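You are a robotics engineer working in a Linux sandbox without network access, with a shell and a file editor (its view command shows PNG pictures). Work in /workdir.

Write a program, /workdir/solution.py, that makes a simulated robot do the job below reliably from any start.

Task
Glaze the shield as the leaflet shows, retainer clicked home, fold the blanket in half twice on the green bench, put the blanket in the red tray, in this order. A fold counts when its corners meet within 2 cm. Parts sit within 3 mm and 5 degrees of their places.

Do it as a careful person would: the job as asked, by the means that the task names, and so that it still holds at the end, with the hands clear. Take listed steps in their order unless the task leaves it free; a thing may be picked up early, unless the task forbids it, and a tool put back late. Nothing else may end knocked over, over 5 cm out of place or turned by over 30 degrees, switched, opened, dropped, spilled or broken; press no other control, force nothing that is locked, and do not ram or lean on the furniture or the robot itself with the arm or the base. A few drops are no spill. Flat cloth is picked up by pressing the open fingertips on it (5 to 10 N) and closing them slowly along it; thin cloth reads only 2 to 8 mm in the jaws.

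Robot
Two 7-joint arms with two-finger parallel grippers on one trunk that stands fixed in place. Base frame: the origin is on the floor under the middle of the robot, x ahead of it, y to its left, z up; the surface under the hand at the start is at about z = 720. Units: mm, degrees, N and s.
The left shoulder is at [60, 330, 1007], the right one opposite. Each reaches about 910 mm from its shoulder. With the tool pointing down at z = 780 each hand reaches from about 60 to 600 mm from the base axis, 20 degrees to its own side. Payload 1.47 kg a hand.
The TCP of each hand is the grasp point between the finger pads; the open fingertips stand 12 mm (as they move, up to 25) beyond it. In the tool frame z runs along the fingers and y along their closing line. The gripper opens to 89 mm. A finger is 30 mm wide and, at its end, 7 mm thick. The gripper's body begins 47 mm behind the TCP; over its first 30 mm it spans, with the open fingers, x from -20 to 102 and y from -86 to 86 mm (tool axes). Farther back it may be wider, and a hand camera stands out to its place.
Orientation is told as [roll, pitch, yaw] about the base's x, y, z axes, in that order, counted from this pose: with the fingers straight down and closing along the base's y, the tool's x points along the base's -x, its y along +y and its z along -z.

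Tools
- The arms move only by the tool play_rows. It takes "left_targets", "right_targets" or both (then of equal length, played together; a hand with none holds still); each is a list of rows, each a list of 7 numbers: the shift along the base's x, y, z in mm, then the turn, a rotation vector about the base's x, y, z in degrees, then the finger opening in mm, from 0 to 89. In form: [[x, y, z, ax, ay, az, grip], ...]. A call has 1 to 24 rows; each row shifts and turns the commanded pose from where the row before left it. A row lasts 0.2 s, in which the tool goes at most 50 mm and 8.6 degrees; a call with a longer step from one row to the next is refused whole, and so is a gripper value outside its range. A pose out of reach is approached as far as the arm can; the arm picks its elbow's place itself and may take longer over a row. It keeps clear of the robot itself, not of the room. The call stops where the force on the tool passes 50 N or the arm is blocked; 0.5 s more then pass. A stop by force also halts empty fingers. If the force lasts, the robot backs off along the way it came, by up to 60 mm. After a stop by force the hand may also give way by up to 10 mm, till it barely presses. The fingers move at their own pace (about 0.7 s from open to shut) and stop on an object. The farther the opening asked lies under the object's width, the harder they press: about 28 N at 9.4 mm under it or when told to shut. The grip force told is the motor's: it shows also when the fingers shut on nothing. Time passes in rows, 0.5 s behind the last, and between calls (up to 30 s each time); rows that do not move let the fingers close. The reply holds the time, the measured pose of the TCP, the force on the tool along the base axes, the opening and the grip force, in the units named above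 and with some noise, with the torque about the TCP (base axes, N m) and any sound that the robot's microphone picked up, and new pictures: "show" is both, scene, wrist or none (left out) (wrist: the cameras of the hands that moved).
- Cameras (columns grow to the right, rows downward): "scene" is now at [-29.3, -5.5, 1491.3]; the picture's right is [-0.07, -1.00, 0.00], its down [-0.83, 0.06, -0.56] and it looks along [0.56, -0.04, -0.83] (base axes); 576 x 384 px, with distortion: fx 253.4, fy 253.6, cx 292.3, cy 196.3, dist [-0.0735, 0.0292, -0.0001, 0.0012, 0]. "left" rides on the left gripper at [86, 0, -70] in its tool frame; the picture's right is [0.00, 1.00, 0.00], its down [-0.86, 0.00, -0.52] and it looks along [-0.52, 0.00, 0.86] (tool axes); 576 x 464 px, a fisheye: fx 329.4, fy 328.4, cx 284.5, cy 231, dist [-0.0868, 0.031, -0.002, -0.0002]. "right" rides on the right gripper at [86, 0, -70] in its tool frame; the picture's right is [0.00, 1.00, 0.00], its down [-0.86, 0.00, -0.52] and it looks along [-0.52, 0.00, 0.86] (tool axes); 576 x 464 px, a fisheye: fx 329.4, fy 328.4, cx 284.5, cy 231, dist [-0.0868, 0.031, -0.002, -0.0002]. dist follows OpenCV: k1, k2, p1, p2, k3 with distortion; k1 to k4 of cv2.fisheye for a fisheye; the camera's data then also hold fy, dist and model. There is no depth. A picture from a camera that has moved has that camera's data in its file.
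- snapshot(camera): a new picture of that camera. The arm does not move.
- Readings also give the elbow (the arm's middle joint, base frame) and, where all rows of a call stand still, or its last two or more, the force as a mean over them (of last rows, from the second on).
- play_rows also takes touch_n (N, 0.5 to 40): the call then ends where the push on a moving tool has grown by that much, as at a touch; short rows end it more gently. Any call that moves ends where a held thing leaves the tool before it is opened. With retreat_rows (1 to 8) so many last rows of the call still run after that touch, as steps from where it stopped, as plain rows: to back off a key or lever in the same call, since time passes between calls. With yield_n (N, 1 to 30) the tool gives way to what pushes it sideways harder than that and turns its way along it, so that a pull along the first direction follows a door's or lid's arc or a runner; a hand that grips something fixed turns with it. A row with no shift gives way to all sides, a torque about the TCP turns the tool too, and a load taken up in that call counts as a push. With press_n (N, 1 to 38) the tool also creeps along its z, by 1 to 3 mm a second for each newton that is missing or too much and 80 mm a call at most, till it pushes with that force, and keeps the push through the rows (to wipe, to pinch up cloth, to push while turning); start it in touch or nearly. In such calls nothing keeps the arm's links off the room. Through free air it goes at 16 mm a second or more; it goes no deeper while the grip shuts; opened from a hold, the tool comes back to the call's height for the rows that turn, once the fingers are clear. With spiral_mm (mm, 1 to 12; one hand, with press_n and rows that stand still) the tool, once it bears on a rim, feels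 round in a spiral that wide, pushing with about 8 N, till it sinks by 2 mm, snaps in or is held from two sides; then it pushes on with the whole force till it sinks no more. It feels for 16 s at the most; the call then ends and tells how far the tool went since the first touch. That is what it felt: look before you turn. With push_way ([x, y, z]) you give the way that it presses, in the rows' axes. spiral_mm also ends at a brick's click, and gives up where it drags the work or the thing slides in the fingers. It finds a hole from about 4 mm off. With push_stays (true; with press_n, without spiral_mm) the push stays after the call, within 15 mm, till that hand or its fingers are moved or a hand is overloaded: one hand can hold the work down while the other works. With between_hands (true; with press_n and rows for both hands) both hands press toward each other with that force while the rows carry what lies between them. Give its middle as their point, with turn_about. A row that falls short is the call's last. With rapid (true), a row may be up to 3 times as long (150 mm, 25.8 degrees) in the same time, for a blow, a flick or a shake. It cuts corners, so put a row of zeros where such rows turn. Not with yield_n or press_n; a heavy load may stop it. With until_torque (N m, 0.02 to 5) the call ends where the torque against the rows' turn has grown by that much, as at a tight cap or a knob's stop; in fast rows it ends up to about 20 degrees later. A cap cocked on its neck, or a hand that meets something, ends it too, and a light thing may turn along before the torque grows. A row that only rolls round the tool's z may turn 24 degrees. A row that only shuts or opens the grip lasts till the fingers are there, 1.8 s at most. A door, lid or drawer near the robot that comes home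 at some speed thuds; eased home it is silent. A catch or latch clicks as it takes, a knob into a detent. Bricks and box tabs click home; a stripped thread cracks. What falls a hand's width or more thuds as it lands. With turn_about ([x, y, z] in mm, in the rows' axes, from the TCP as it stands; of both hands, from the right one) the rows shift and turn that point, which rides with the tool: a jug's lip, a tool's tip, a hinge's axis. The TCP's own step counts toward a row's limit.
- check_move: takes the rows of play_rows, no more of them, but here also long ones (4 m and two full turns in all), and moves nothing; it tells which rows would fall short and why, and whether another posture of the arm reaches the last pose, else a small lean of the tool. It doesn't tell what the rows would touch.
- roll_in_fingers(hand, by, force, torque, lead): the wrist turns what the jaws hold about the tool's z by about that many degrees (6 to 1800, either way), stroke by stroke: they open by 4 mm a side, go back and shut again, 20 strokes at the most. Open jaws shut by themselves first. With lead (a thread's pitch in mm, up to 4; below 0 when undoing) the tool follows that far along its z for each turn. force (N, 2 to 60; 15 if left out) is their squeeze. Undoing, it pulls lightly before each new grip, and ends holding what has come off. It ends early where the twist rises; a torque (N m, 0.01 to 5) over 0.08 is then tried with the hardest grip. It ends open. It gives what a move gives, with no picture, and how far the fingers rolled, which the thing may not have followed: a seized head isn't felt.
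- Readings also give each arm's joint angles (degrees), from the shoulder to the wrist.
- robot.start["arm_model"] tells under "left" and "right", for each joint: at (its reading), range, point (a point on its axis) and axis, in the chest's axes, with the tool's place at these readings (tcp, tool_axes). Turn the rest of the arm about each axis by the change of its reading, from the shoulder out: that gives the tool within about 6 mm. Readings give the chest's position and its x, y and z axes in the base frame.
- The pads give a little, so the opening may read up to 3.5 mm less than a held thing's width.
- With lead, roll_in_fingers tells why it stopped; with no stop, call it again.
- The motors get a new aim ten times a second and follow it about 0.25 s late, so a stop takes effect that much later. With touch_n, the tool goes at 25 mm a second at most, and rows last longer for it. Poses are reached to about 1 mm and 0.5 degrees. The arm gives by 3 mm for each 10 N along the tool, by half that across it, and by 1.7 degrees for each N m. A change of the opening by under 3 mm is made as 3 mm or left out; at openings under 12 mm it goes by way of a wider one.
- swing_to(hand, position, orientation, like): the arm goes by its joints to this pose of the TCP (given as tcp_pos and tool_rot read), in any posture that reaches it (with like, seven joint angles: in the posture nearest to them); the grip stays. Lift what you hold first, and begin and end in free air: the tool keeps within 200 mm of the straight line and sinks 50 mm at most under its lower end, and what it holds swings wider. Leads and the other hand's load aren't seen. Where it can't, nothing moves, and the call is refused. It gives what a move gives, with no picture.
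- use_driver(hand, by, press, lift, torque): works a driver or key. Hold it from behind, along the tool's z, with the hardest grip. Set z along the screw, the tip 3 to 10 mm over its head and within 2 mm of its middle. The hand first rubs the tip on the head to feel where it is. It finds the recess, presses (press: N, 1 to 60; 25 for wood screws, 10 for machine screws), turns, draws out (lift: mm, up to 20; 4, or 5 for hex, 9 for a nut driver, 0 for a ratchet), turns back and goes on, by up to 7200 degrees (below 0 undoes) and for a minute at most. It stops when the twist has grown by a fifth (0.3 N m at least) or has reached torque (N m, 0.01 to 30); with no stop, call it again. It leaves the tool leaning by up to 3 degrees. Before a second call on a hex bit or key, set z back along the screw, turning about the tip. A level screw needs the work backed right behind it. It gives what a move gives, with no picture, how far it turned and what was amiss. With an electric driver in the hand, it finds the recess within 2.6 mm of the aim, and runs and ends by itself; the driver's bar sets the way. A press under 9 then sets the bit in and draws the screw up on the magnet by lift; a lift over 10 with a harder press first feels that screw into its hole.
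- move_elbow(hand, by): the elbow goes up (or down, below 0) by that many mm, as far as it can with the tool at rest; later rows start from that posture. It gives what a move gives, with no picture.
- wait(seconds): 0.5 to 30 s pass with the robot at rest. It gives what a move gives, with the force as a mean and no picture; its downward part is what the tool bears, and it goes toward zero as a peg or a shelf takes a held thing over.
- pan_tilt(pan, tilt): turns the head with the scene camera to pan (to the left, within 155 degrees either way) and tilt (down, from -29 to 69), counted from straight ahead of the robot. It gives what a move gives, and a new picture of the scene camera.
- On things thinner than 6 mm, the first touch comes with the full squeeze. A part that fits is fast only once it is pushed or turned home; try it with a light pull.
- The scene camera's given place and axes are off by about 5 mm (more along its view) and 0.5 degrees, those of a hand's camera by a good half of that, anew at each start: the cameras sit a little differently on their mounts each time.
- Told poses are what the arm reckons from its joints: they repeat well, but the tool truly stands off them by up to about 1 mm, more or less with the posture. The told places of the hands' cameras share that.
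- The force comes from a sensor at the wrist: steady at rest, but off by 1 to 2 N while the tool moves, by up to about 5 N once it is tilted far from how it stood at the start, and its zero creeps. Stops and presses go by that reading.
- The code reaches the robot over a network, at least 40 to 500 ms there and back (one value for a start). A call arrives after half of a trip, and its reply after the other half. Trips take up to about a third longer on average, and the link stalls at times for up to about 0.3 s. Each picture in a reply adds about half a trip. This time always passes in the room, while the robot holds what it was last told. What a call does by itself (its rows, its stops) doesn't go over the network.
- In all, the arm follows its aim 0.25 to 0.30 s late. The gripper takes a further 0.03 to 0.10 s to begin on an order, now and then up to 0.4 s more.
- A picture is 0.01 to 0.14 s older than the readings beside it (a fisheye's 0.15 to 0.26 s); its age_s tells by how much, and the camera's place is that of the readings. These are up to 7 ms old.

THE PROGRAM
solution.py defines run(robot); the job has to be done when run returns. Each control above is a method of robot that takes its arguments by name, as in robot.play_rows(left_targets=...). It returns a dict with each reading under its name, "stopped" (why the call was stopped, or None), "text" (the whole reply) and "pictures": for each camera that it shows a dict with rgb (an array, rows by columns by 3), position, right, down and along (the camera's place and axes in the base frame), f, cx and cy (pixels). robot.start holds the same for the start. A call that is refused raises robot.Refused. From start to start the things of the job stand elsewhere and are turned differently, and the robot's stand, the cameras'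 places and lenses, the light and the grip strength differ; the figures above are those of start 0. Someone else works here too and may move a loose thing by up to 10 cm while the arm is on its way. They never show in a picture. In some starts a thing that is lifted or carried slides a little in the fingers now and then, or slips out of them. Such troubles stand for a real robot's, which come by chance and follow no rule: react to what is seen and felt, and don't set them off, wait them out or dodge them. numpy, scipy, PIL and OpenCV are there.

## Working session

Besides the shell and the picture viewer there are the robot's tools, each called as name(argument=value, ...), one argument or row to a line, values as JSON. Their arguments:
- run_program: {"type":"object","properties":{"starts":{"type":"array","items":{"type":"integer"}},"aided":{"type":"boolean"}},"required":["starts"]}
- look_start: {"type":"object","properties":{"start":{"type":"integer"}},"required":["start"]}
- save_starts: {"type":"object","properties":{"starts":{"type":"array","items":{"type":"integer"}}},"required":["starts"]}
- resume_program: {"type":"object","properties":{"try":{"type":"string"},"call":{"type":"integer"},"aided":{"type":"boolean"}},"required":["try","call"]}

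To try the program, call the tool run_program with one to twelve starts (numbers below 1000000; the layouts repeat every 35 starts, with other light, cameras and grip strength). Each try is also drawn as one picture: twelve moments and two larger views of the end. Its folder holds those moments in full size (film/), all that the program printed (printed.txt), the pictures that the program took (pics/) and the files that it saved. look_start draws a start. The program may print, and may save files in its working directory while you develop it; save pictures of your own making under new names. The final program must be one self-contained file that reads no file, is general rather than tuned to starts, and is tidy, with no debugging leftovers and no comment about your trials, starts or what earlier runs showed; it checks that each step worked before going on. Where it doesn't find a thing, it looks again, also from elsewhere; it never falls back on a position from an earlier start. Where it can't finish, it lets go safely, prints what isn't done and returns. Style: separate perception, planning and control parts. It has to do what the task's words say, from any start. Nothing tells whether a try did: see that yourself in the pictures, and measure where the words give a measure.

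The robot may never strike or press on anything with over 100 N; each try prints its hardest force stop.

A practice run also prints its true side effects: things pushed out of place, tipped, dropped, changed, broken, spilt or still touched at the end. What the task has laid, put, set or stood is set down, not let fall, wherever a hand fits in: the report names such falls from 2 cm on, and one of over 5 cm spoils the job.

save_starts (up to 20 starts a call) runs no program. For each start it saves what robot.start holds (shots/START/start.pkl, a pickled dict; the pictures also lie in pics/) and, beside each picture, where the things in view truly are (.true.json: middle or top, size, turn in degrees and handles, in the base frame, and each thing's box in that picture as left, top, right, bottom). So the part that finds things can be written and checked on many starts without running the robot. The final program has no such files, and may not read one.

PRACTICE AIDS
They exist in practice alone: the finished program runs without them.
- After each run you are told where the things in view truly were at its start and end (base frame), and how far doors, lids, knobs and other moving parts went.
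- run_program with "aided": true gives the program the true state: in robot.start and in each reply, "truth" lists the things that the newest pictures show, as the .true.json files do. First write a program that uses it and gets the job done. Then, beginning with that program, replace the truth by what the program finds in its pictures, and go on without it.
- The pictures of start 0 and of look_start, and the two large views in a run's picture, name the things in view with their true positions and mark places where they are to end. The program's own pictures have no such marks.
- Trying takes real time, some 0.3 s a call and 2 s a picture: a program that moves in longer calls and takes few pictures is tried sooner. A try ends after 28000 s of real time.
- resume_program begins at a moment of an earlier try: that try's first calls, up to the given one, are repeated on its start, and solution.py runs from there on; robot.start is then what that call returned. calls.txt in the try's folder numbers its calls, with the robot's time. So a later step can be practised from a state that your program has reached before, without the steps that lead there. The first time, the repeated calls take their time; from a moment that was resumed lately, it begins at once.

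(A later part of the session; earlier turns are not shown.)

```bash
cd /workdir && cat src/j_fold.py
```

```text
class Folder:
    """Spreads the blanket, folds it twice and lays it in the tray."""

    PATIENCE = 3600.0

    def __init__(self, hands):
        self.hands, self.layout = hands, None
        self.random = np.random.default_rng(0)

    def spy(self, *a):
        pass

    def mind_time(self):
        self.spy("turn")
        if self.hands.reply["time_s"] > self.PATIENCE:
            raise Trouble("the blanket could not be folded neatly in time")

    def holding(self, *hands):
        return all(0.9 < self.hands.width(hand) < 25 and self.hands.grip[hand] < 1 for hand in hands or HANDS)

    def overview(self, place, hand=None, height=455.0):
        """A picture from high above the bench, by the camera of the nearer hand if none is named."""
        if hand is None:
            hand = "left" if place[1] > 0 else "right"
            if self.layout is not None:
                self.park(OTHER[hand])
        place = at(np.add(place, (86, 0)), BENCH_Z + height)
        yaw = SIDE[hand] * max(0, SIDE[hand] * bearing(hand, place) + 20)
        return self.hands.travel(hand, reaching(hand, place, yaw), grip=PINCH_OPENING, look=True)

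    def find_layout(self):
        for place in ((290, 0), (240, -200), (240, 150)):
            self.layout = find_layout(self.overview(place))
            if self.layout is not None:
                self.layout = find_layout(self.overview(self.layout.place(10))) or self.layout
                self.locate_tray()
                note("layout", self.layout)
                return
        raise Trouble("the bench's edge and the tray were not found")

    def park(self, hand):
        pose = Pose(at(self.layout.place(110, 340 * SIDE[hand]), BENCH_Z + 230), 90 * SIDE[hand])
        if np.linalg.norm(self.hands.pose(hand).p - pose.p) > 10:
            self.hands.travel(hand, pose, grip=PINCH_OPENING)

    def survey(self, depth=40.0, height=455.0):
        for aside in (0, -200, 200):
            view = self.overview(self.layout.place(depth, aside), height=height)
            outline = Outline(view, Grid(self.layout.place(230, aside), (290, 380), 1.5), self.layout)
            if outline.found:
                self.spy("survey", outline)
                return outline
        raise Trouble("the blanket was not found")

    def look_at(self, hand, place, yaw, height=150.0, half=110.0):
        view = self.hands.look_from(hand, looking_at(hand, at(place, BENCH_Z), height, yaw, slant=0.25),
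                                    grip=PINCH_OPENING)
        return Outline(view, Grid(place, half, half / 110), self.layout)

    def together(self, *steps, **options):
        """Takes both hands through these pairs of poses; tells whether both still hold the blanket."""
        stopped = self.hands.follow({hand: [step[hand] for step in steps] for hand in HANDS}, **options)
        note("together", stopped and stopped[:70], [self.hands.width(h) for h in HANDS])
        return self.holding()

    def approach(self, poses, grip):
        """Brings the empty hands to these poses over the blanket, the higher one last."""
        for hand in sorted(poses, key=lambda hand: self.hands.pose(hand).p[2], reverse=True):
            self.hands.travel(hand, poses[hand], grip=grip)

    def pinch(self, hand, grip):
        """Looks at a place on the rim and pinches it up; tells whether that worked."""
        yaw = closing_yaw(hand, grip, HANG_YAWS[hand])
        for deeper in (0, 4, 8):
            grip = self.look_at(hand, grip.xy + 8 * grip.inward, yaw).grip_near(grip)
            if grip is None:
                break
            yaw += wrap(closing_yaw(hand, grip, yaw) - yaw, 180)
            if self.close_on({hand: pinch_pose(hand, grip, yaw, deeper)}):
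                return True
        return False

    def pinch_one_ply(self, hand, corner, outline):
        """Pinches up a corner; where a second ply comes with it, the upper ply's edge beside it instead."""
        held = self.pinch(hand, corner)
        for distance in (80, 130):
            if held and self.hands.width(hand) > ONE_PLY:
                grip = edge_beside(outline, corner, self.hands.tips(OTHER[hand]), distance)
                note("peel", grip.xy, grip_cost(hand, grip, self.layout))
                if grip_cost(hand, grip, self.layout) < UNFIT:
                    self.let_go(hand)
                    held = self.pinch(hand, grip)
        return held

    def close_on(self, poses, lift=28):
        """Lowers the open hands on the cloth and pinches it up; tells whether all of them hold it."""
        hands = self.hands
        if any(finger_room(pose, self.layout) < 3 for pose in poses.values()):
            note("no room")
            return False
        hands.follow({hand: [pose.shifted(dz=70), pose.shifted(dz=16)] for hand, pose in poses.items()},
                     grips=dict.fromkeys(poses, PINCH_OPENING), step=35)
        if all(np.linalg.norm(hands.pose(hand).p - pose.shifted(dz=16).p) < 12 for hand, pose in poses.items()):
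            self.gather(poses, PINCH_OPENING, lift)
        missed = [hand for hand in poses if not self.holding(hand) or hands.width(hand) < 1.4]
        if missed:
            self.let_go(*missed)
        return not missed

    def gather(self, poses, opening, lift, press=7):
        """Presses the open fingertips on the cloth and closes them slowly along it."""
        hands = self.hands
        hands.follow({hand: [pose.shifted(dz=-8)] for hand, pose in poses.items()}, step=5, touch_n=3)
        widths = [opening] * 4 * (len(poses) - 1) + [*np.linspace(opening, 0, 4)[1:]]
        leaning = any(np.linalg.norm(pose.lean) > 5 for pose in poses.values())
        hands.play({hand: [[0] * 6 + [width] for width in widths] for hand in poses}, press_n=press,
                   **({"push_way": [0, 0, -1]} if leaning else {}))
        hands.follow({hand: [hands.pose(hand).shifted(dz=lift)] for hand in poses}, step=15)
        note("pinch", [(hand, pose.p.round().tolist(), pose.lean.round().tolist(), hands.width(hand)) for hand, pose in poses.items()])

    def let_go(self, *hands, opening=PINCH_OPENING):
        self.hands.set_grip(dict.fromkeys(hands, opening), rate=opening / 2 + 1, rest=0)
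        ways = {}
        for hand in hands:
            pose = self.hands.pose(hand)
            back = pose.shifted(*(-45 * pose.axes[:, 2]))
            tips = self.hands.tips(hand) + back.p - pose.p
            ways[hand] = [back, reaching(hand, at(tips, max(tips[2], BENCH_Z + 130)), pose.yaw,
                                         pose.lean * (len(hands) > 1))]
        self.hands.follow(ways)

    def free_hands(self):
        """Opens the hands that are shut on nothing; returns those that hold the blanket."""
        for hand in HANDS:
            if not self.holding(hand) and self.hands.grip[hand] < 1:
                self.let_go(hand)
        return [hand for hand in HANDS if self.holding(hand)]

    def take_tip(self, dice):
        choice = choose_tip(self.survey(10), self.layout, dice)
        if choice is not None:
            hand, grip = choice
            self.park(OTHER[hand])
            self.pinch(hand, grip)

    def draw_out(self, holder):
        """Lifts the blanket by one hand and draws it out on the bench; returns the end that trails."""
        hands, free, side = self.hands, OTHER[holder], SIDE[holder]
        self.park(free)
        way = [(self.layout.place(200, -90 * side), 230), (self.layout.place(190, -140 * side), 420),
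               (self.layout.place(190, 190 * side), 140)]
        hands.go(holder, *(reaching(holder, at(place, BENCH_Z + height), 90 * side) for place, height in way))
        if not self.holding(holder):
            return None
        outline = self.look_at(free, self.layout.place(190, -90 * side), -90 * side, 240, 200)
        return choose_far_tip(free, outline, self.layout, hands.tips(holder))

    def hang(self, height, yaws, lean, reach):
        """Lifts the blanket clear of the bench and draws it taut; returns the hands' distance, or None."""
        hands, goal = self.hands, self.layout.place(130)
        tips = {hand: hands.tips(hand) for hand in HANDS}
        line, centre = (tips["left"] - tips["right"])[:2], (tips["left"] + tips["right"])[:2] / 2
        span, start = max(np.linalg.norm(line) - 8, 170), {hand: hands.pose(hand).yaw for hand in HANDS}
        steps = [pair_poses(centre + share * (goal - centre), rise * height, span,
                            {hand: start[hand] + share * (yaws[hand] - start[hand]) for hand in HANDS},
                            lean * (1 + share) / 2, heading(line) + share * wrap(90 - heading(line)))
                 for share, rise in ((0.15, 0.4), (0.55, 0.75), (1.0, 1.0))]
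        if not (self.together(*steps) and self.together(pair_poses(goal, height, min(span + reach, 440), yaws, lean),
                                                         step=5, touch_n=3)):
            return None
        span = np.linalg.norm(hands.tips("left") - hands.tips("right"))
        note("stretched", span)
        return span - 8

    def sway(self, span, yaws, *way, **options):
        """Takes the hanging blanket along a way given as depth on the bench, height and inward lean."""
        return self.together(*(pair_poses(self.layout.place(depth), height, span, yaws, lean)
                               for depth, height, lean in way), **options)

    def drape(self, yaws):
        """Hangs the blanket between the hands and draws it over the bench's edge; tells whether both kept it."""
        span = self.hang(390, yaws, 30, 130)
        way = (-55, 390, 30), (-55, 240, 30), (60, 180, 30), (345, 120, 25), (375, 30, 12)
        return bool(span) and self.sway(span, yaws, *way)

    def spread(self):
        """Goes from corner to corner of the blanket till a whole edge trails; returns that end."""
        hands, draped = self.hands, False
        for turn in itertools.count():
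            self.mind_time()
            holders = self.free_hands()
            if not holders:
                self.take_tip(lambda: self.random.uniform(0, 8 * turn))
                draped = False
                continue
            holder, free, corner = holders[0], OTHER[holders[0]], None
            if draped:
                view = self.overview(self.layout.place(20, 60 * SIDE[free]), free, 370)
                outline = Outline(view, Grid(self.layout.place(200), (250, 300), 1.25), self.layout)
                end = outline.end(180)
                corner = choose_neighbour(free, outline, self.layout, hands.tips(holder))
                self.spy("survey", outline, [] if corner is None else [corner])
                note("end", width_of(end))
                if is_whole(end):
                    self.let_go(holder)
                    return end
            if corner is None:
                tip = self.draw_out(holder)
                draped = tip is not None and self.pinch(free, tip) and self.drape(HANG_YAWS)
            else:
                untwisted = {**HANG_YAWS, holder: 270.0 * SIDE[holder]}
                draped = self.pinch_one_ply(free, corner, outline) and self.drape(untwisted)
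            if draped:
                self.let_go(free if corner is None else holder)

    def take_sides(self, grips):
        """Pinches up a ridge on both side edges at once."""
        for _ in range(2):
            poses = {hand: pinch_pose(hand, grips[hand], closing_yaw(hand, grips[hand], HANG_YAWS[hand]))
                     for hand in HANDS if not self.holding(hand)}
            self.approach({hand: pose.shifted(dz=110) for hand, pose in poses.items()}, PINCH_OPENING)
            if self.close_on(poses):
                return True
        return False

    def touch(self, hand, pose, opening):
        """Sets the fingertips down on the blanket."""
        self.hands.travel(hand, pose.shifted(dz=90), grip=opening)
        self.hands.go(hand, pose.shifted(dz=16))
        self.hands.go(hand, pose.shifted(dz=-10), step=5, touch_n=3)

    def sweep(self, end):
        """Strokes out the corners of an end that lie turned in, while the other hand holds the blanket down."""
        hands = self.hands
        for hand in needs_sweep(end):
            path, holder = sweep_path(hand, end), OTHER[hand]
            spot = end.corners[hand] + 200 * end.sides[hand] + 250 * inward_of(end, hand)
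            self.park(hand)
            self.touch(holder, reaching(holder, at(spot, BENCH_Z + 4), 270 * SIDE[holder]), 0.0)
            hands.rest(holder, press_n=7, push_stays=True)
            hands.travel(hand, path[0].shifted(dz=30), grip=0.0)
            hands.go(hand, *path, step=22, rest=5)
            hands.follow({each: [hands.pose(each).shifted(dz=110)] for each in HANDS})
            self.spy("swept")
        return bool(needs_sweep(end))

    def pull(self, place, shift, twist=0.0):
        """Slides the blanket along under the fingertips of the nearer hand; to turn it, they are spread."""
        hands, hand = self.hands, "left" if place[1] > 0 else "right"
        opening = 70.0 * bool(twist)
        goal = reaching(hand, at(place + shift, BENCH_Z + 4), 180 * SIDE[hand] - twist / 2, opening=opening)
        self.park(OTHER[hand])
        self.touch(hand, goal.shifted(*-shift), opening)
        pose = hands.pose(hand).shifted(*shift)
        hands.go(hand, Pose(pose.p, pose.yaw + twist, pose.lean), step=14, twist=6, press_n=5)
        hands.go(hand, hands.pose(hand).shifted(dz=90))

    def crease(self, hand, grip):
        """Pinches up a ridge and strokes it flat again; from then on the cloth tends to bend up there."""
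        hands = self.hands
        self.park(OTHER[hand])
        self.touch(hand, pinch_pose(hand, grip, closing_yaw(hand, grip, 135 * SIDE[hand])), PINCH_OPENING)
        thirds = (3, 2, 1, 0, 0, 0, 0, 0, 0, 0, 1, 2, 3, 3)
        hands.play({hand: [[0] * 6 + [PINCH_OPENING * third / 3] for third in thirds]}, press_n=7)
        hands.go(hand, hands.pose(hand).shifted(dz=90))

    def lay_open(self, end):
        """Hangs the blanket up by its near end and lays it down towards the robot, the hem over the bench's edge."""
        span = self.take_sides(side_grips(end, HEM)) and self.hang(350, HANG_YAWS, 6, 40)
        if not (span and self.sway(span, HANG_YAWS, (300, 350, 6), (345, 330, 6), (150, 170, 6), (-12, 52, 0),
                                   (-12, 10, 0))):
            return
        self.let_go(*HANDS)
        far = self.survey().end(0)
        self.sweep(far)
        depth = 315 if far is None else np.mean([corner[0] for corner in far.corners.values()]) - self.layout.front
        note("far depth", depth, far and far.cuts)
        self.pull(self.layout.place(225), np.array([np.clip(BLANKET + 27 - depth, 70, 135), 0.0]))

    def turn_over(self, end):
        """Hangs the blanket up by its near end and draws it over the bench's edge, the other side up."""
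        span = self.take_sides(side_grips(end, HEM)) and self.hang(350, HANG_YAWS, 6, 40)
        if span and self.sway(span, HANG_YAWS, (-55, 350, 6), (-55, 220, 6), (60, 160, 6), (310, 100, 6), (345, 15, 0)):
            self.let_go(*HANDS)

    def clear_sides(self, end):
        """Draws the blanket away from what keeps the hands off its sides; returns its near end then, or None."""
        for _ in range(3):
            if not is_whole(end):
                break
            blocked = hindered(side_grips(end, HEM), self.layout)
            if not blocked:
                return end
            corner = end.corners[blocked[0]]
            spot = corner + 70 * inward_of(end, blocked[0]) + 40 * end.sides[blocked[0]]
            if self.layout.room(spot) < 30:
                break
            note("clear", blocked)
            self.pull(spot, self.layout.place(40, SIDE[blocked[0]] * BLANKET / 2) - corner)
            end = self.survey().end(180)
        return None

    def lies_flat(self, corner):
        """Looks at the near left corner from outside, from where a tip that stands up seems to be missing."""
        self.park("right")
        outline = Outline(self.overview(corner + (-50, 50), "left", 190), Grid(corner, 170, 1.0), self.layout)
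        self.spy("survey", outline)
        note("ear", outline.found and outline.cut_at(corner))
        return outline.found and outline.cut_at(corner) < 10.5

    def flatten(self):
        """Lays the blanket out with all four corners showing; returns the middles of its sides."""
        end, turned = None, False
        while True:
            self.mind_time()
            end = self.clear_sides(end)
            if end is None:
                end, turned = self.spread(), False
                continue
            if not turned:
                self.crease(*hem_grip(end))
            (self.lay_open if turned else self.turn_over)(end)
            end, turned = None, not turned
            if self.free_hands():
                continue
            outline = self.survey()
            if not turned and self.sweep(outline.end(180)):
                outline = self.survey()
            end, grips = outline.end(180), None if turned else middle_grips(outline)
            if grips and not hindered(grips, self.layout) and self.lies_flat(end.corners["left"]):
                return grips

    def first_fold(self, grips):
        """Lifts the blanket by the middles of its sides and draws both halves over the bench's edge."""
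        span = self.take_sides(grips) and self.hang(225, HANG_YAWS, 4, 40)
        if not (span and self.sway(span, HANG_YAWS, (-55, 225, 4), (-55, 140, 4), (40, 100, 4), (190, 50, 0),
                                   (205, 10, 0))):
            return False
        self.spy("placed")
        self.let_go(*HANDS)
        return True

    def take_both_plies(self, poses):
        """Pinches up a ridge, then takes it anew at its foot, which gets the lower ply deep into the jaws too."""
        hands = self.hands
        if not self.close_on(poses, lift=12) or hands.width("right") < 3.6:
            return False
        self.spy("gripped")
        for opening in (44, 26):
            hands.set_grip(dict.fromkeys(HANDS, opening), rate=20, rest=0)
            self.gather(poses, opening, 12, press=10)
            self.spy("gripped")
            if self.holding() and 3.8 < hands.width("right") < 8.5:
                return True
        return False

    def smooth_out(self, poses):
        """Undoes a pinch by opening the fingers while they press on the cloth."""
        held = [hand for hand in poses if self.holding(hand)]
        if held:
            self.hands.follow({hand: [poses[hand].shifted(dz=-8)] for hand in held}, step=5, touch_n=3)
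            self.hands.play({hand: [[0] * 6 + [width] for width in (0, 0, 15, 30, PINCH_OPENING)] for hand in held},
                            press_n=7)
            self.let_go(*held)
            self.spy("smoothed")

    def second_fold(self, strip):
        """Lifts the strip by the middles of its long edges and lays both halves down sideways."""
        hands, layout = self.hands, self.layout
        angle = wrap(heading(strip.axis) - 90, 180)
        self.park("right")
        for inset in (27, 33):
            span = strip.size[1] - 20 - inset
            centre = strip.centre + (inset - 20) / 2 * towards(angle) + 3 * towards(angle + 90)
            poses = tandem_poses(centre, 0, span, angle, PINCH_OPENING)
            hands.travel("left", poses["left"].shifted(dz=110), grip=PINCH_OPENING)
            hands.travel("right", poses["right"].shifted(-40, 0, 110), grip=PINCH_OPENING)
            if self.take_both_plies(poses):
                break
            self.smooth_out(poses)
        else:
            return False
        depth, start = min(225, 572 - layout.front), min(190, 270 - layout.middle)
        if not self.together(tandem_poses(centre, 100, span, angle),
                             tandem_poses(layout.place(depth, start), 197, span, lean=TRAIL_LEAN), step=35):
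            return False
        self.spy("lifted")
        way = (12, 174), (80, 147), (150, 102), (235, 48), (268, 24), (270, 13)
        if not self.together(*(tandem_poses(layout.place(depth, start - ahead), height, span, lean=TRAIL_LEAN)
                               for ahead, height in way), step=30):
            return False
        self.spy("placed")
        self.let_go(*HANDS, opening=20)
        return True

    def locate_tray(self):
        pose = looking_at("right", at(self.layout.tray.centre, BENCH_Z), 380, -90, slant=0.2)
        self.park("left")
        grid, red = find_tray(self.hands.travel("right", pose, grip=PINCH_OPENING, look=True), TRAY_RIM_Z)
        if red is not None and np.abs(enclose(grid, red).size - 2 * TRAY_HALF).max() < 25:
            self.layout = self.layout._replace(tray=enclose(grid, red))

    def feel_front(self, y):
        """Finds the bench's front edge by touch."""
        hands, place = self.hands, np.array([self.layout.front, y])
        hands.travel("right", ledge_pose(place + (-14, 0), 90, WIDE), grip=WIDE)
        hands.go("right", ledge_pose(place + (-14, 0), -10, WIDE), step=20)
        if hands.go("right", ledge_pose(place + (16, 0), -10, WIDE), step=6, touch_n=2):
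            front = hands.tips("right")[0] - WIDE / 2 * np.cos(np.radians(LEDGE_LEAN))
            note("face", front, self.layout.front)
            self.layout = self.layout._replace(front=front)
        hands.go("right", ledge_pose(place + (-8, 0), -10, WIDE), ledge_pose(place + (-8, 0), 130, WIDE), step=25)

    def take_ledge(self, y):
        """Grips all plies of the crease that stands out over the bench's front; tells whether that worked."""
        hands, place = self.hands, np.array([self.layout.front - 3, y])
        hands.travel("right", ledge_pose(place + (-38, 0), 90, WIDE), grip=WIDE)
        hands.go("right", *(ledge_pose(place + (depth, 0), height, WIDE)
                            for depth, height in ((-38, 4), (-22, -16), (-6, -28), (0, -26), (0, 3))), step=15, rest=1)
        hands.shut_along("right", {width: ledge_pose(place, 3, width) for width in (WIDE, 65, 50, 40, 30, 22, 14, 7)})
        note("ledge", hands.width("right"), np.round(hands.reply["right_joint angles"]))
        self.spy("gripped")
        if self.holding("right") and hands.width("right") > 4:
            hands.go("right", *lifting_path(place), step=25)
            return self.holding("right")
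        self.let_go("right")
        return False

    def stow(self, packet):
        """Turns the folded blanket's crease out over the bench's edge, takes it there and lays it in the tray."""
        hands = self.hands
        self.locate_tray()
        y = max(-40, self.layout.right + 115)
        self.feel_front(y)
        goal, twist = np.array([self.layout.front - OVERHANG + packet.size.mean() / 2, y]), -90
        for _ in range(3):
            self.pull(packet.centre, goal - packet.centre, twist - wrap(heading(packet.axis), 90))
            self.park("left")
            outline = self.look_at("right", goal, -90, 230, 170)
            self.spy("survey", outline)
            if not outline.found:
                return False
            packet, twist = outline.patch, 0
            note("at ledge", packet.centre - goal, wrap(heading(packet.axis), 90))
            if abs(packet.centre[0] - goal[0]) < 11 and abs(wrap(heading(packet.axis), 90)) < 8:
                break
        if not self.take_ledge(packet.centre[1]):
            return False
        path = towing_path(self.layout.tray)
        hands.go("right", *path[:3], step=25, rest=3)
        self.spy("lifted")
        hands.go("right", *path[3:], step=22)
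        self.spy("placed")
        self.let_go("right", opening=34)
        return True

    def stowed(self):
        """The outline of what lies in and around the tray."""
        self.locate_tray()
        view = self.hands.view("right")
        return Outline(view, Grid(self.layout.tray.centre, 240, 1.25), self.layout, BENCH_Z + 8)

    def fetch_back(self, outline):
        """Takes a blanket that lies badly in the tray out again."""
        hands, tray = self.hands, self.layout.tray
        spot = tray.centre + np.clip(outline.centre - tray.centre, -60, 60)
        pose = reaching("right", at(spot, BENCH_Z + 8), -90, opening=PINCH_OPENING)
        hands.travel("right", pose.shifted(dz=110), grip=PINCH_OPENING)
        hands.go("right", pose.shifted(dz=35))
        self.gather({"right": pose}, PINCH_OPENING, 28)
        hands.go("right", reaching("right", at(spot, BENCH_Z + 380), -90))

    def fold_and_stow(self):
        for attempt in itertools.count():
            slack = 7.5 + 0.5 * attempt
            if not self.free_hands():
                self.find_layout()
            strip = self.first_fold(self.flatten()) and folded_patch(self.survey(30, 380), BLANKET, slack)
            packet = strip and self.second_fold(strip) and folded_patch(self.survey(60, 380), BLANKET / 2, slack)
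            note("ROUND", attempt, bool(strip), bool(packet))
            if packet and self.stow(packet):
                outline = self.stowed()
                self.spy("survey", outline)
                if not outline.found:
                    continue
                inside = max(self.layout.outside_tray(point) for point in outline.rim) < 0
                if inside and folded_patch(outline, BLANKET / 2, slack + 5):
                    return
                if self.layout.outside_tray(outline.centre) < 0:
                    self.fetch_back(outline)
```

```bash
cd /workdir && cat src/d_outline.py src/g_clplan.py; cat my/lib2.py
```

```text
Vertex = namedtuple("Vertex", "xy inward angle blunt runs index")
Grip = namedtuple("Grip", "xy inward kind")
End = namedtuple("End", "corners sides cuts")
Patch = namedtuple("Patch", "centre axis size fill")
TRAY_HALF = 135.0
TRAY_RIM_Z = BENCH_Z + 35


class Layout(namedtuple("Layout", "front left tray")):
    """The bench's front edge, and the things and the tray that bound the free strip of bench on either side."""

    @property
    def right(self):
        return self.tray.centre[1] + TRAY_HALF * np.abs(self.tray.axis).sum()

    @property
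    def middle(self):
        return (np.clip(self.left, self.right + 400, self.right + 500) + self.right) / 2

    def place(self, depth, aside=0.0):
        return np.array([self.front + depth, self.middle + aside])

    def outside_tray(self, xy):
        """How far a place lies outside the tray's walls; below zero within them."""
        beyond = np.abs(np.array([self.tray.axis, across(self.tray.axis)]) @ (xy - self.tray.centre)) - TRAY_HALF
        return np.linalg.norm(np.maximum(beyond, 0)) + min(beyond.max(), 0)

    def room(self, xy):
        return min(self.outside_tray(xy), self.left + 10 - xy[1])


def opened(mask, radius):
    return cv2.morphologyEx(mask.astype(np.uint8), cv2.MORPH_OPEN, disc(radius)) > 0


def enclose(grid, mask):
    """The smallest rectangle round a mask: its middle, its longer axis, its measures and how full it is."""
    centre, size, angle = cv2.minAreaRect(grid.xy[mask].astype(np.float32))
    size = np.array(size) + grid.step
    return Patch(np.array(centre), towards(angle + 90 * (size[1] > size[0])), np.sort(size)[::-1],
                 mask.sum() * grid.step ** 2 / size.prod())


def find_tray(view, z):
    grid = Grid(view.origin[:2] + (150, 0), (400, 700), 3.0)
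    red = largest_blob(opened(colour_classes(view.top(grid, z))["red"], 1))
    return grid, red if red.sum() * grid.step ** 2 > 9000 else None


def find_layout(view):
    grid, tray = find_tray(view, BENCH_Z)
    classes = colour_classes(view.top(grid, BENCH_Z))
    bench = opened(classes["bench"], 2)
    columns = np.flatnonzero(bench.sum(0) > 30)
    first = bench.argmax(0)[columns]
    shown = view.top(grid, BENCH_Z).max(-1)[np.maximum(first - 6, 0), columns] > 12
    if tray is None or shown.sum() < 40:
        return None
    front, right = np.percentile(grid.xy[first[shown], 0, 0], 30), np.percentile(grid.xy[tray][:, 1], 99.5)
    near = (grid.xy[..., 0] > front + 15) & (grid.xy[..., 0] < front + 420) & (grid.xy[..., 1] > right + 200)
    blanket = ndimage.binary_dilation(largest_blob(opened(classes["cloth"], 1)), disc(5))
    others = grid.xy[opened(classes["cloth"] | classes["mat"], 1) & near & ~blanket][:, 1]
    left = np.percentile(others, 1) if len(others) > 60 else right + 480
    left = np.clip(left, right + 380, right + 600)
    return Layout(front, left, enclose(*find_tray(view, TRAY_RIM_Z)))


class Outline:
    """The blanket's outline on the bench, with its corners and straight edges."""

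    SPACING = 2.0

    def __init__(self, view, grid, layout, z=BENCH_Z + 2):
        self.grid, self.top = grid, view.top(grid, z)
        classes = colour_classes(self.top)
        x, y = np.moveaxis(grid.xy, -1, 0)
        lens_stand = (y > layout.left) & (x < layout.front + 150)
        self.mask = ndimage.binary_fill_holes(largest_blob(opened(classes["cloth"] & ~lens_stand, 2.0 / grid.step)))
        self.area = self.mask.sum() * grid.step ** 2
        self.rim, self.seen, self.vertices = np.zeros((0, 2)), np.zeros(0, bool), []
        if self.area > 300:
            self.centre = grid.xy[self.mask].mean(0)
            self._trace(classes["bench"] | classes["red"] | classes["mat"] | (x < layout.front))
            self._find_vertices()

    def _trace(self, ground):
        contours = cv2.findContours(self.mask.astype(np.uint8), cv2.RETR_EXTERNAL, cv2.CHAIN_APPROX_NONE)[0]
        rim = ndimage.gaussian_filter1d(self.grid.place(max(contours, key=len)[:, 0, ::-1]), 1.0, axis=0, mode="wrap")
        if cv2.contourArea(rim.astype(np.float32), oriented=True) < 0:
            rim = rim[::-1]
        closed = np.vstack([rim, rim[:1]])
        length = np.r_[0, np.cumsum(np.linalg.norm(np.diff(closed, axis=0), axis=1))]
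        marks = np.arange(0, length[-1], self.SPACING)
        self.rim = np.column_stack([np.interp(marks, length, closed[:, k]) for k in (0, 1)])
        gap = ndimage.distance_transform_edt(~ndimage.binary_opening(ground)) * self.grid.step
        self.seen = ndimage.map_coordinates(gap, self.grid.cell(self.rim).T, order=1) < 9

    def stretch(self, index, first, last):
        """Rim points from `first` to `last` mm beyond the rim point `index`."""
        steps = np.linspace(first, last, int(abs(last - first) / self.SPACING) + 1) / self.SPACING
        return self.rim[(index + np.round(steps).astype(int)) % len(self.rim)]

    def run(self, index, way, slack=7.0):
        """How far the rim goes on straight from a rim point."""
        points = self.stretch(index, 0, way * min(420, len(self.rim) * self.SPACING / 2)) - self.rim[index]
        for count in range(8, len(points), 2):
            bow = np.abs(points[:count] @ across(unit(points[count]))).max()
            if bow > slack or not self.seen[(index + way * count) % len(self.rim)]:
                break
        return float(np.linalg.norm(points[min(count, len(points) - 1) - 2]))

    def _find_vertices(self):
        back, ahead = (np.roll(self.rim, way * 11, 0) - self.rim for way in (1, -1))
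        bend = wrap(np.degrees(np.arctan2(ahead[:, 1], ahead[:, 0]) - np.arctan2(-back[:, 1], -back[:, 0])))
        peaks = (bend == ndimage.maximum_filter1d(bend, 25, mode="wrap")) & (bend > 28)
        for index in np.flatnonzero(peaks & (ndimage.uniform_filter1d(self.seen * 1.0, 17, mode="wrap") > 0.8)):
            lines = [fit_line(self.stretch(index, way * 8, way * 44)) for way in (-1, 1)]
            angle = (heading(lines[0][1]) - heading(lines[1][1])) % 360
            meet = cross_lines(*lines) if 30 < angle < 150 else self.rim[index]
            blunt = float(np.linalg.norm(meet - self.rim[index]))
            self.vertices.append(Vertex(meet if blunt < 5 else self.rim[index],
                                        towards(heading(lines[1][1]) + angle / 2), angle, blunt,
                                        (self.run(index, -1), self.run(index, 1)), index))

    @property
    def found(self):
        return self.area > 8000

    @property
    def patch(self):
        return enclose(self.grid, self.mask)

    def edge_grip(self, index, kind="edge"):
        middle, way = fit_line(self.stretch(index, -26, 26))
        return Grip(middle, across(way), kind)

    def grip_near(self, grip, scope=50.0):
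        """The same place on the rim as this outline shows it, or None."""
        if grip.kind == "corner":
            near = [v for v in self.vertices
                    if np.linalg.norm(v.xy - grip.xy) < scope and v.inward @ grip.inward > 0.6 and v.angle < 150]
            if near:
                best = min(near, key=lambda v: np.linalg.norm(v.xy - grip.xy) + 0.5 * v.angle)
                return Grip(best.xy, best.inward, "corner")
        for index in np.argsort(np.linalg.norm(self.rim - grip.xy, axis=1)):
            if np.linalg.norm(self.rim[index] - grip.xy) > scope:
                break
            if self.seen[index] and self.edge_grip(index).inward @ grip.inward > 0.5:
                return self.edge_grip(index, "side" if grip.kind == "side" else "edge")
        return None

    def cut_at(self, corner):
        """How far the rim stays from the point where the edges beside this corner would meet."""
        index = np.linalg.norm(self.rim - corner, axis=1).argmin()
        meet = cross_lines(*(fit_line(self.stretch(index, way * 40, way * 100)) for way in (-1, 1)))
        return np.linalg.norm(self.rim - meet, axis=1).min()

    def end(self, way):
        """The straight edge that faces this way: where it meets the sides, how they run, what the corners lack."""
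        def outermost(angle):
            depth = self.rim @ towards(angle)
            return np.flatnonzero(self.seen & (depth > np.percentile(depth, 96) - 7))

        if not self.found:
            return None
        angle = max(way + np.arange(-36, 37), key=lambda angle: len(outermost(angle)))
        on_edge = outermost(angle)
        if len(on_edge) * self.SPACING < 150:
            return None
        along = self.rim[on_edge] @ across(towards(angle))
        edge, found = fit_line(self.rim[on_edge[np.argsort(along)]]), []
        for index, step in ((on_edge[along.argmin()], -1), (on_edge[along.argmax()], 1)):
            beyond = self.stretch(index, 0, 400 * step)
            depth = np.maximum.accumulate((edge[0] - beyond) @ across(-edge[1]))
            points = beyond[(depth > 62) & (depth < 170)]
            if len(points) < 30:
                return None
            side = fit_line(points)
            if np.abs((points - side[0]) @ across(side[1])).max() > 7 or abs(side[1] @ edge[1]) > 0.3:
                return None
            corner = cross_lines(edge, side)
            found.append((corner, side[1], np.linalg.norm(self.rim - corner, axis=1).min()))
        found.sort(key=lambda entry: -entry[0][1])
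        return End(*(dict(zip(HANDS, column)) for column in zip(*found)))


def fit_line(points):
    """A point of the best line, and its direction from the first point to the last."""
    middle = points.mean(0)
    way = np.linalg.svd(points - middle, full_matrices=False)[2][0]
    return middle, way if way @ (points[-1] - points[0]) >= 0 else -way


def cross_lines(first, second):
    (p, u), (q, v) = first, second
    return p + u * ((q - p) @ across(v)) / (u @ across(v))



BLANKET = 391.0
PINCH_OPENING = 45.0
PINCH_DEPTHS = {"corner": 32.0, "edge": 32.0, "side": 16.0}
HANG_YAWS = {"left": 90.0, "right": -90.0}
FREE_DEPTH = 430.0
ONE_PLY = 2.95
HEM = 56.0
UNFIT = 200.0
TRAIL_LEAN = 35.0
LEDGE_LEAN = 38.0
OVERHANG = 26.0
WIDE = 80.0


def closing_yaw(hand, grip, near):
    """A side is pinched along its edge, a corner or a heap's edge across it."""
    return workable_yaw(hand, grip.xy, heading(grip.inward) + 90 * (grip.kind != "side"), near, room=165)


def pinch_pose(hand, grip, yaw, deeper=0.0, opening=PINCH_OPENING):
    """The open fingertips on the cloth. Far out the tool leans, but only about its closing line."""
    place = grip.xy + (PINCH_DEPTHS[grip.kind] + deeper) * grip.inward
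    way = towards(yaw) * np.sign(towards(yaw) @ towards(bearing(hand, place)))
    pose = reaching(hand, at(place, BENCH_Z), yaw, way=way, opening=opening)
    lean = np.linalg.norm(pose.lean)
    return pose.shifted(*(way * min(2 * lean, 10)), FINGER_HALF * np.sin(np.radians(lean)))


def finger_room(pose, layout):
    """How far the open fingers stay from the tray and from the things on the left."""
    tips = pose.p + tip_reach(PINCH_OPENING) * pose.axes[:, 2]
    return min(layout.room((tips + pose.axes[:, :2] @ (x, y))[:2]) for x in (-15, 15) for y in (-30, 30))


def grip_cost(hand, grip, layout):
    """How awkward this grip is for this hand; from UNFIT on it is not to be tried."""
    pose = pinch_pose(hand, grip, closing_yaw(hand, grip, 0))
    off_bench = max(0, layout.front + 2 - grip.xy[0]) + max(0, pose.p[0] + 70 - layout.front - FREE_DEPTH)
    lean, room = np.linalg.norm(pose.lean), finger_room(pose, layout)
    return 4 * lean + 4 * max(0, 20 - room) + 10 * off_bench + 5 * UNFIT * (lean > 30 or room < 5)


def choose_neighbour(hand, outline, layout, other):
    """The trailing corner that shares an edge with the corner in the other hand."""
    options = [(0.2 * min(sum(v.runs), 400) - abs(v.angle - 90) - 3 * v.blunt - 0.3 * (v.xy[0] - layout.front)
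                - grip_cost(hand, Grip(v.xy, v.inward, "corner"), layout), Grip(v.xy, v.inward, "corner"))
               for v in outline.vertices
               if 170 < np.linalg.norm(v.xy - other[:2]) < BLANKET + 12 and v.xy[0] < other[0] - 90 and v.angle < 130]
    return max(options, key=lambda option: option[0])[1] if options else None


def edge_beside(outline, corner, other, distance):
    """A grip this far from a corner, on the edge that leads away from the other hand."""
    index = np.linalg.norm(outline.rim - corner.xy, axis=1).argmin()
    grips = [outline.edge_grip(index + way * int(distance / outline.SPACING), "side") for way in (-1, 1)]
    return max(grips, key=lambda grip: np.linalg.norm(grip.xy - other[:2]))


def tip_grips(outline):
    """Places to take a heap by, with their worth: the sharper the better."""
    for vertex in outline.vertices:
        yield 150 - max(vertex.angle, 75) - 2 * min(vertex.blunt, 15), Grip(vertex.xy, vertex.inward, "corner")
    for index in np.flatnonzero(outline.seen)[::15]:
        yield -70, outline.edge_grip(index)


def choose_tip(outline, layout, dice):
    options = [(worth + dice() - grip_cost(hand, grip, layout) + 0.05 * SIDE[hand] * (grip.xy - outline.centre)[1],
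                hand, grip) for worth, grip in tip_grips(outline) for hand in HANDS]
    return max(options, key=lambda option: option[0])[1:] if options else None


def choose_far_tip(hand, outline, layout, other):
    options = [(0.3 * worth + np.linalg.norm(grip.xy - other[:2]) - grip_cost(hand, grip, layout), grip)
               for worth, grip in tip_grips(outline) if np.linalg.norm(grip.xy - other[:2]) > 200]
    return max(options, key=lambda option: option[0])[1] if options else None


def width_of(end):
    return 0.0 if end is None else float(np.linalg.norm(end.corners["left"] - end.corners["right"]))


def inward_of(end, hand):
    """The way along the end from this hand's corner to the other one."""
    return unit(end.corners[OTHER[hand]] - end.corners[hand])


def side_grips(end, distance):
    """Grips on both side edges, this far from the end."""
    return {hand: Grip(end.corners[hand] + distance * end.sides[hand], -SIDE[hand] * across(end.sides[hand]), "side")
            for hand in HANDS}


def hem_grip(end):
    """The grip on the middle of this end, and the hand for it."""
    middle = (end.corners["left"] + end.corners["right"]) / 2
    return "left" if middle[1] > 0 else "right", Grip(middle, unit(end.sides["left"] + end.sides["right"]), "side")


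def is_whole(end):
    """Whether this end has about the blanket's width."""
    return abs(width_of(end) - BLANKET) < 18


def hindered(grips, layout):
    return [hand for hand, grip in grips.items() if grip_cost(hand, grip, layout) >= UNFIT]


def middle_grips(outline):
    """The middles of both sides, if the blanket lies open with all four corners out."""
    near, far = outline.end(180), outline.end(0)
    if near is None or far is None:
        return None
    lengths = [width_of(near), width_of(far), *(np.linalg.norm(far.corners[h] - near.corners[h]) for h in HANDS)]
    note("square", np.array(lengths), np.array([*near.cuts.values(), *far.cuts.values()]))
    if np.abs(np.array(lengths) - BLANKET).max() > 15 or max(*near.cuts.values(), *far.cuts.values()) > 12.5:
        return None
    return {hand: grip._replace(xy=(near.corners[hand] + far.corners[hand]) / 2 - 2 * near.sides[hand])
            for hand, grip in side_grips(near, BLANKET / 2).items()}


def needs_sweep(end):
    """The hands whose corners of this end do not lie out flat."""
    return [hand for hand in HANDS if is_whole(end) and end.cuts[hand] > 9]


def sweep_path(hand, end):
    """A stroke along the diagonal, just clear of the flat cloth, that ends by pressing the corner down."""
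    corner, inward = end.corners[hand], unit(end.sides[hand] + inward_of(end, hand))
    yaw = workable_yaw(hand, corner, heading(inward) + 90, HANG_YAWS[hand])
    lean = reaching(hand, at(corner, BENCH_Z), yaw).lean
    low = BENCH_Z + FINGER_HALF * np.sin(np.radians(np.linalg.norm(lean)))
    return [reaching(hand, at(corner + inside * inward, low + height), yaw, lean)
            for inside, height in ((72, 75), (68, 8), (14, 8), (14, 1))]


def pair_poses(centre, height, span, yaws, inward=0.0, angle=90.0):
    """Both hands' poses with their fingertips `span` apart and leaning towards each other."""
    return {hand: reaching(hand, at(centre + SIDE[hand] * towards(angle) * span / 2, BENCH_Z + height), yaws[hand],
                           -SIDE[hand] * towards(angle) * inward) for hand in HANDS}


def tandem_poses(centre, height, span, angle=0.0, opening=0.0, lean=0.0):
    """The left hand beyond the right one, the cameras turned away from each other, the fingers closing sideways."""
    return {hand: reaching(hand, at(centre + SIDE[hand] * towards(angle) * span / 2, BENCH_Z + height),
                           90 + 90 * SIDE[hand] + angle, (0, lean * (hand == "right")), np.array([0, -SIDE[hand]]), opening)
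            for hand in HANDS}


def ledge_pose(place, height, opening):
    """The right hand leaning at the bench's front edge, the tip of its lower finger at this place and height."""
    jaw = np.array([np.cos(np.radians(LEDGE_LEAN)), 0, np.sin(np.radians(LEDGE_LEAN))])
    return reaching("right", at(place, BENCH_Z + height) + opening / 2 * jaw, -90, (LEDGE_LEAN, 0), opening=opening)


def lifting_path(place):
    """Poses that raise the packet by its near edge till it hangs."""
    return [reaching("right", at(place + (depth, 0), BENCH_Z + height), -90, (lean, 0))
            for depth, height, lean in ((5, 60, 35), (50, 135, 25), (115, 205, 8))]


def towing_path(tray):
    """Poses that draw the hanging packet over the tray's right rim and lay it down inside."""
    angle = wrap(heading(tray.axis), 90)
    way = towards(angle - 90)
    return [reaching("right", at(tray.centre + ahead * way, BENCH_Z + height), angle - 180, lean * way)
            for ahead, height, lean in ((0, 255, 0), (185, 250, 0), (190, 200, 0), (120, 187, 8), (40, 140, 18),
                                        (-40, 65, 24), (-70, 26, 28), (-74, 15, 28))]


def folded_patch(outline, length, slack):
    """The outline's rectangle, if it is that of the blanket folded neatly to this length and half its width."""
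    if not outline.found:
        return None
    patch = outline.patch
    note("patch", patch.size, "%.3f" % patch.fill)
    excess = np.abs(patch.size - (1.02 * length + 6, BLANKET / 2 + 10)) / (0.6 + 0.8 * length / BLANKET, 1)
    return patch if excess.max() < slack and patch.fill > 0.985 - 0.0055 * slack else None
import sys, json, numpy as np, cv2, glob, os
SRC='/workdir/src/'
exec(''.join(open(SRC+f+'.py').read() for f in 'a_head b_cam e_parts d_outline f_reach g_glplan g_clplan'.split()))
np.set_printoptions(precision=2, suppress=True, linewidth=200)
def load(path):
    d=json.load(open(path[:-4]+'.json')); d['rgb']=cv2.imread(path)[...,::-1].copy(); v=View(d); v.truth=d.get('truth') or []; v.reading=d.get('reading'); return v
def show_edges(v,kind,bench,box,scope=1,zoom=3,like=None):
    like=likeness(v.rgb,kind,bench) if like is None else like
    marks,normals,seen,good=find_edges(v,like,box,kind,scope)
    px=v.project(box.point(marks)); lo=np.maximum(px.min(0)-40,0).astype(int); hi=np.minimum(px.max(0)+40,v.rgb.shape[1::-1]).astype(int)
    out=[]
    for im in (v.rgb[...,::-1].astype(np.uint8),np.dstack([like*255]*3).astype(np.uint8)):
        c=cv2.resize(im[lo[1]:hi[1],lo[0]:hi[0]],None,fx=zoom,fy=zoom,interpolation=cv2.INTER_CUBIC)
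        for p,s,g in zip(px,seen,good):
            cv2.circle(c,tuple(((p-lo+.5)*zoom).astype(int)),1,(255,0,255),-1)
            cv2.circle(c,tuple(((s-lo+.5)*zoom).astype(int)),2,(0,255,0) if g else (0,0,255),1)
        out.append(c)
    return np.hstack(out)
```

```bash
cd /workdir && head -30 runs/039_start85/log.txt; ls runs/039_start85/v | head -40; echo; cat runs/039_start80/log.txt | cut -c1-220 | head -70; nproc; free -g
```

```text
S [756. 315.]
pocket [658.5 320.  743.5] 89.72 0.38
pocket [658.1 320.4 743.9] 89.74 0.33
pocket [530.7 438.3 744. ] 141.37 0.03
pocket [658.7 318.3 743.9] 89.79 0.40
GLAZED [('cover ', [495.0, 220.0, 733.0], 4.0, 0), ('cover ', [485.0, 390.0, 733.0], 0.0, 0), ('filter', [489.0, 312.0, 733.0], -1.0, 0), ('lens r', [512.0, 122.0, 726.0], -20.0, 0), ('hand s', [756.0, 315.0, 744.0], -90.0, 0)] 25.40 w 54
FINISHED 57
003_left.json
003_left.png
004_left.json
004_left.png
005_left.json
005_left.png
006_left.json
006_left.png
007_left.json
007_left.png
008_left.json
008_left.png
009_left.json
009_left.png
010_left.json
010_left.png

S [656. 415.]
pocket [555.7 419.  742. ] 89.86 1.00
calibrated [556.2 415.4 744. ] 90.14 [-0.6 -2.4 -3.7 -0.  -0.1  0.2] 1.00
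felt [ -0.3  -0.2 -10.9] 40.40 [-0.3 -0.3  0.1]
fingers 0.19
candidates cover [(0.74, [386.0, 317.0, 746.0]), (0.69, [386.0, 483.0, 746.0]), (0.53, [260.0, 247.0, 746.0]), (0.52, [142.0, 13.0, 746.0])]
measured cover (array([378.1, 318.4, 734.4]), 166.6, 1.6) 0.99
grip 0 3 [-0.3  0.4 19.1] [0. 0.] False 0.06 49.90 [-0.3 -0.2 -0.2]
carry [-1.2  0.2 20.5] [-0.2 -0.   0. ] 0.95 over 1.15 pocket [-0.1 -0.2  0. ] 90.09 1.00
inserted None gap 0.67 [ -1.1   0.9 -10.3] [-3.2 -1.7  6.5]
ATTEMPT cover 0 True True [555.3 413.4 747.8]
felt [-0.4 -0.2 -9.3] 40.00 [-0.5 -0.3 -0.1]
RISE cover 1.66
candidates filter [(0.98, [385.0, 410.0, 724.0])]
measured filter (array([391.3, 407.1, 734.3]), 4.0, 0.3) 0.97
grip 0 3 [ 0.1  0.  19.1] [0. 0.] False 0.34 49.90 [-0.5  0.   0. ]
ATTEMPT filter 0 True False [554.8 450.6 773. ]
pocket [555.3 413.5 744.2] 90.66 0.73
felt [ 0.8 -0.4  7.4] 40.00 [ 0.1 -0.2  1. ]
RISE filter 16.70
candidates filter [(0.7, [509.0, 443.0, 724.0])]
measured filter (array([490.1, 438.7, 746.5]), 4.3, 7.2) 0.50
candidates filter [(0.65, [509.0, 443.0, 724.0])]
measured filter (array([479.9, 439.7, 744.1]), 1.7, 14.9) 0.49
candidates filter []
candidates filter [(0.29, [469.0, 414.0, 724.0])]
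measured filter None 0.00
candidates filter [(0.57, [493.0, 474.0, 746.0])]
measured filter (array([487.9, 462. , 736.6]), 36.6, 5.7) 0.17
candidates filter []
candidates filter []
GLAZED [('cover ', [556.0, 413.0, 734.0], -90.0, 0), ('cover ', [380.0, 490.0, 733.0], 14.0, 0), ('filter', [516.0, 440.0, 754.0], 3.0, 18), ('lens r', [427.0, 229.0, 726.0], -1.0, 0), ('hand s', [655.0, 414.0, 744.0], -
FINISHED 327
2
               total        used        free      shared  buff/cache   available
Mem:               3           0           3           0           0           3
Swap:              0           0           0
```

```bash
cd /workdir && cat runs/039_start72/log.txt | cut -c1-220 | head -150; cat my/slips.py
```

```text
S [706. 415.]
pocket [604.8 415.1 748.9] 90.19 1.00
calibrated [606.6 415.3 744. ] 90.22 [-0.9 -2.3  3.8 -0.1  0.2  0.2] 1.00
felt [ -0.1   0.4 -11.1] 40.60 [0.2 0.2 0.5]
fingers -0.09
candidates cover [(0.72, [445.0, 479.0, 746.0]), (0.71, [449.0, 327.0, 746.0]), (0.52, [269.0, 237.0, 746.0]), (0.5, [301.0, 395.0, 746.0])]
measured cover (array([437.7, 484.5, 732.3]), 176.3, 0.8) 0.96
grip 0 3 [-0.  -0.3 19.3] [0. 0.] False 0.35 49.90 [-0.1 -0.2 -0.1]
carry [-1.   0.1 19.1] [-0.3  0.1 -0.1] 0.95 over 2.67 pocket [-0.4 -0.   0. ] 90.20 1.00
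inserted stopped in row 24 (left hand): the force on the tool changed gap 2.43 [-0.9  1.3 -8.6] [0.6 0.2 0.4]
ATTEMPT cover 0 True True [604.2 413.5 750.1]
felt [ 1.2 -0.  -9. ] 40.20 [-0.1 -0.1  0.6]
RISE cover 2.06
candidates filter [(0.96, [438.0, 406.0, 724.0])]
measured filter (array([443.5, 402.6, 733.7]), 4.1, 0.8) 0.90
grip 0 3 [-0.1  0.3 18.7] [-0. -0.] False -0.65 49.90 [-0.1  0.  -0.3]
ATTEMPT filter 0 True False [501.9 411.2 770.7]
pocket [605.2 413.7 743.9] 90.60 1.00
felt [ 1.1 -0.1 -8.9] 40.20 [-0.4  0.   0.7]
RISE filter 0.10
candidates filter [(0.81, [464.0, 375.0, 724.0])]
measured filter (array([470.9, 375.8, 731.2]), 174.7, 13.9) 0.84
grip 0 3 [56.  -2.2  8.9] [ 2.2 -0.2] True 14.99 60.10 [-0.3 -0.1  0.5]
ATTEMPT filter 1 False False [415.1 380.9 776.2]
candidates filter [(0.76, [469.0, 377.0, 724.0])]
measured filter (array([466.5, 376. , 730.8]), 174.9, 15.8) 0.71
grip 1 3 [ 0.  -2.2  8.9] [ 7.4 -0.7] True 14.32 60.10 [-0.3 -0.2  0.6]
ATTEMPT filter 2 False False [466.4 375.5 776.6]
candidates filter [(0.84, [466.0, 375.0, 724.0])]
measured filter (array([470.4, 375.8, 731.8]), 174.7, 15.3) 0.80
grip 2 3 [-24.   -2.2   8.4] [ 2.8 -0.3] True 9.86 38.20 [-0.5  0.5  3.1]
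ATTEMPT filter 3 False False [495.9 372.5 776.1]
pocket [604.7 413.4 743.9] 90.65 1.00
felt [ 0.7 -0.3 -8.9] 39.40 [-0.4 -0.3  0.6]
RISE filter 0.02
candidates filter [(0.27, [470.0, 367.0, 724.0])]
measured filter (array([468.6, 364.6, 723.7]), 0.4, 2.2) 0.69
dragged [-25.2  38. ] [  6.4 -11.5   3.4]
ATTEMPT filter 4 False False [442.5 401.8 773.4]
candidates filter [(0.39, [467.0, 366.0, 724.0]), (0.37, [491.0, 392.0, 724.0]), (0.37, [495.0, 340.0, 724.0])]
measured filter (array([466.9, 365.9, 723.4]), -0.2, 0.8) 0.76
grip 0 3 [-10.3   0.2  18. ] [-15.   0.] True 16.78 60.10 [-0.4  0.1  0.7]
ATTEMPT filter 5 False False [456.3 366.1 777.3]
candidates filter [(0.52, [468.0, 370.0, 724.0])]
measured filter (array([468.3, 366.3, 725.7]), -0.1, 1.2) 0.80
grip 1 3 [-34.3  -0.4  17.8] [-15.   0.] True 14.51 60.10 [-0.3 -0.2  0.5]
ATTEMPT filter 6 False False [432.3 366.4 777. ]
candidates filter [(0.63, [466.0, 368.0, 724.0])]
measured filter (array([467.3, 366. , 724.6]), -0.2, 0.4) 0.76
grip 2 3 [13.9  0.1 18.2] [-15.    0.1] True 10.35 38.60 [1.6 2.2 7.8]
ATTEMPT filter 7 False False [477.1 365.7 777.8]
candidates filter [(0.35, [463.0, 368.0, 724.0])]
measured filter (array([470.6, 365.9, 725.8]), 179.6, 4.3) 0.54
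candidates filter [(0.43, [467.0, 368.0, 724.0]), (0.29, [499.0, 342.0, 734.0])]
measured filter (array([465.9, 366.3, 724.2]), -179.9, 0.7) 0.54
measured filter (array([466.3, 366.9, 723.6]), -0.1, 3.3) 0.55
candidates filter [(0.57, [467.0, 369.0, 724.0])]
measured filter (array([467.6, 366. , 725.4]), -179.9, 0.7) 0.55
candidates filter [(0.47, [459.0, 363.0, 724.0])]
measured filter (array([460. , 366.5, 731.2]), -179.0, 10.7) 0.45
candidates filter []
candidates filter [(0.38, [461.0, 381.0, 724.0])]
measured filter (array([467.2, 366.2, 724.5]), -179.6, 1.7) 0.58
candidates filter []
GLAZED [('cover ', [441.0, 340.0, 732.0], -31.0, 7), ('cover ', [606.0, 414.0, 734.0], -90.0, 0), ('filter', [468.0, 366.0, 724.0], 0.0, 0), ('lens r', [491.0, 211.0, 726.0], 3.0, 0), ('hand s', [705.0, 414.0, 744.0], -9
FINISHED 723
import sys,glob,re
for d in sorted(glob.glob('/workdir/runs/0[2-9]*_start*')):
    if d.split('/')[-1][:3]<sys.argv[1]: continue
    try: L=open(d+'/log.txt').read().split('\n')
    except: continue
    S=None; out=[]; bad=False
    for l in L:
        if l.startswith('S ['): S=[float(x) for x in re.findall(r'[\d.]+',l)]
        if l.startswith('GLAZED') or l.startswith('END'): break
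        if l.startswith('measured') and bad:
            m=re.search(r'(\w+) \(array\(\[(.*?)\]\), (\S+), (\S+)\) (\S+)',l)
            if m:
                p=[float(x) for x in m.group(2).split(',')]; out.append('%s(%d,%d,%d y%d t%d s%s)'%(m.group(1)[0],p[0]-S[0],p[1]-S[1],p[2]-720,float(m.group(3)),float(m.group(4)),m.group(5)[1:]))
            else: out.append('none')
        if l.startswith('dragged'): out.append('DRAG')
        if l.startswith('ATTEMPT'):
            w=l.split(); 
            if w[4]=='False': bad=True; out.append('slip' if w[3]=='True' else 'miss')
            elif bad: out.append('OK |'); bad=False
    if out: print(d.split('/')[-1],' '.join(out))
```

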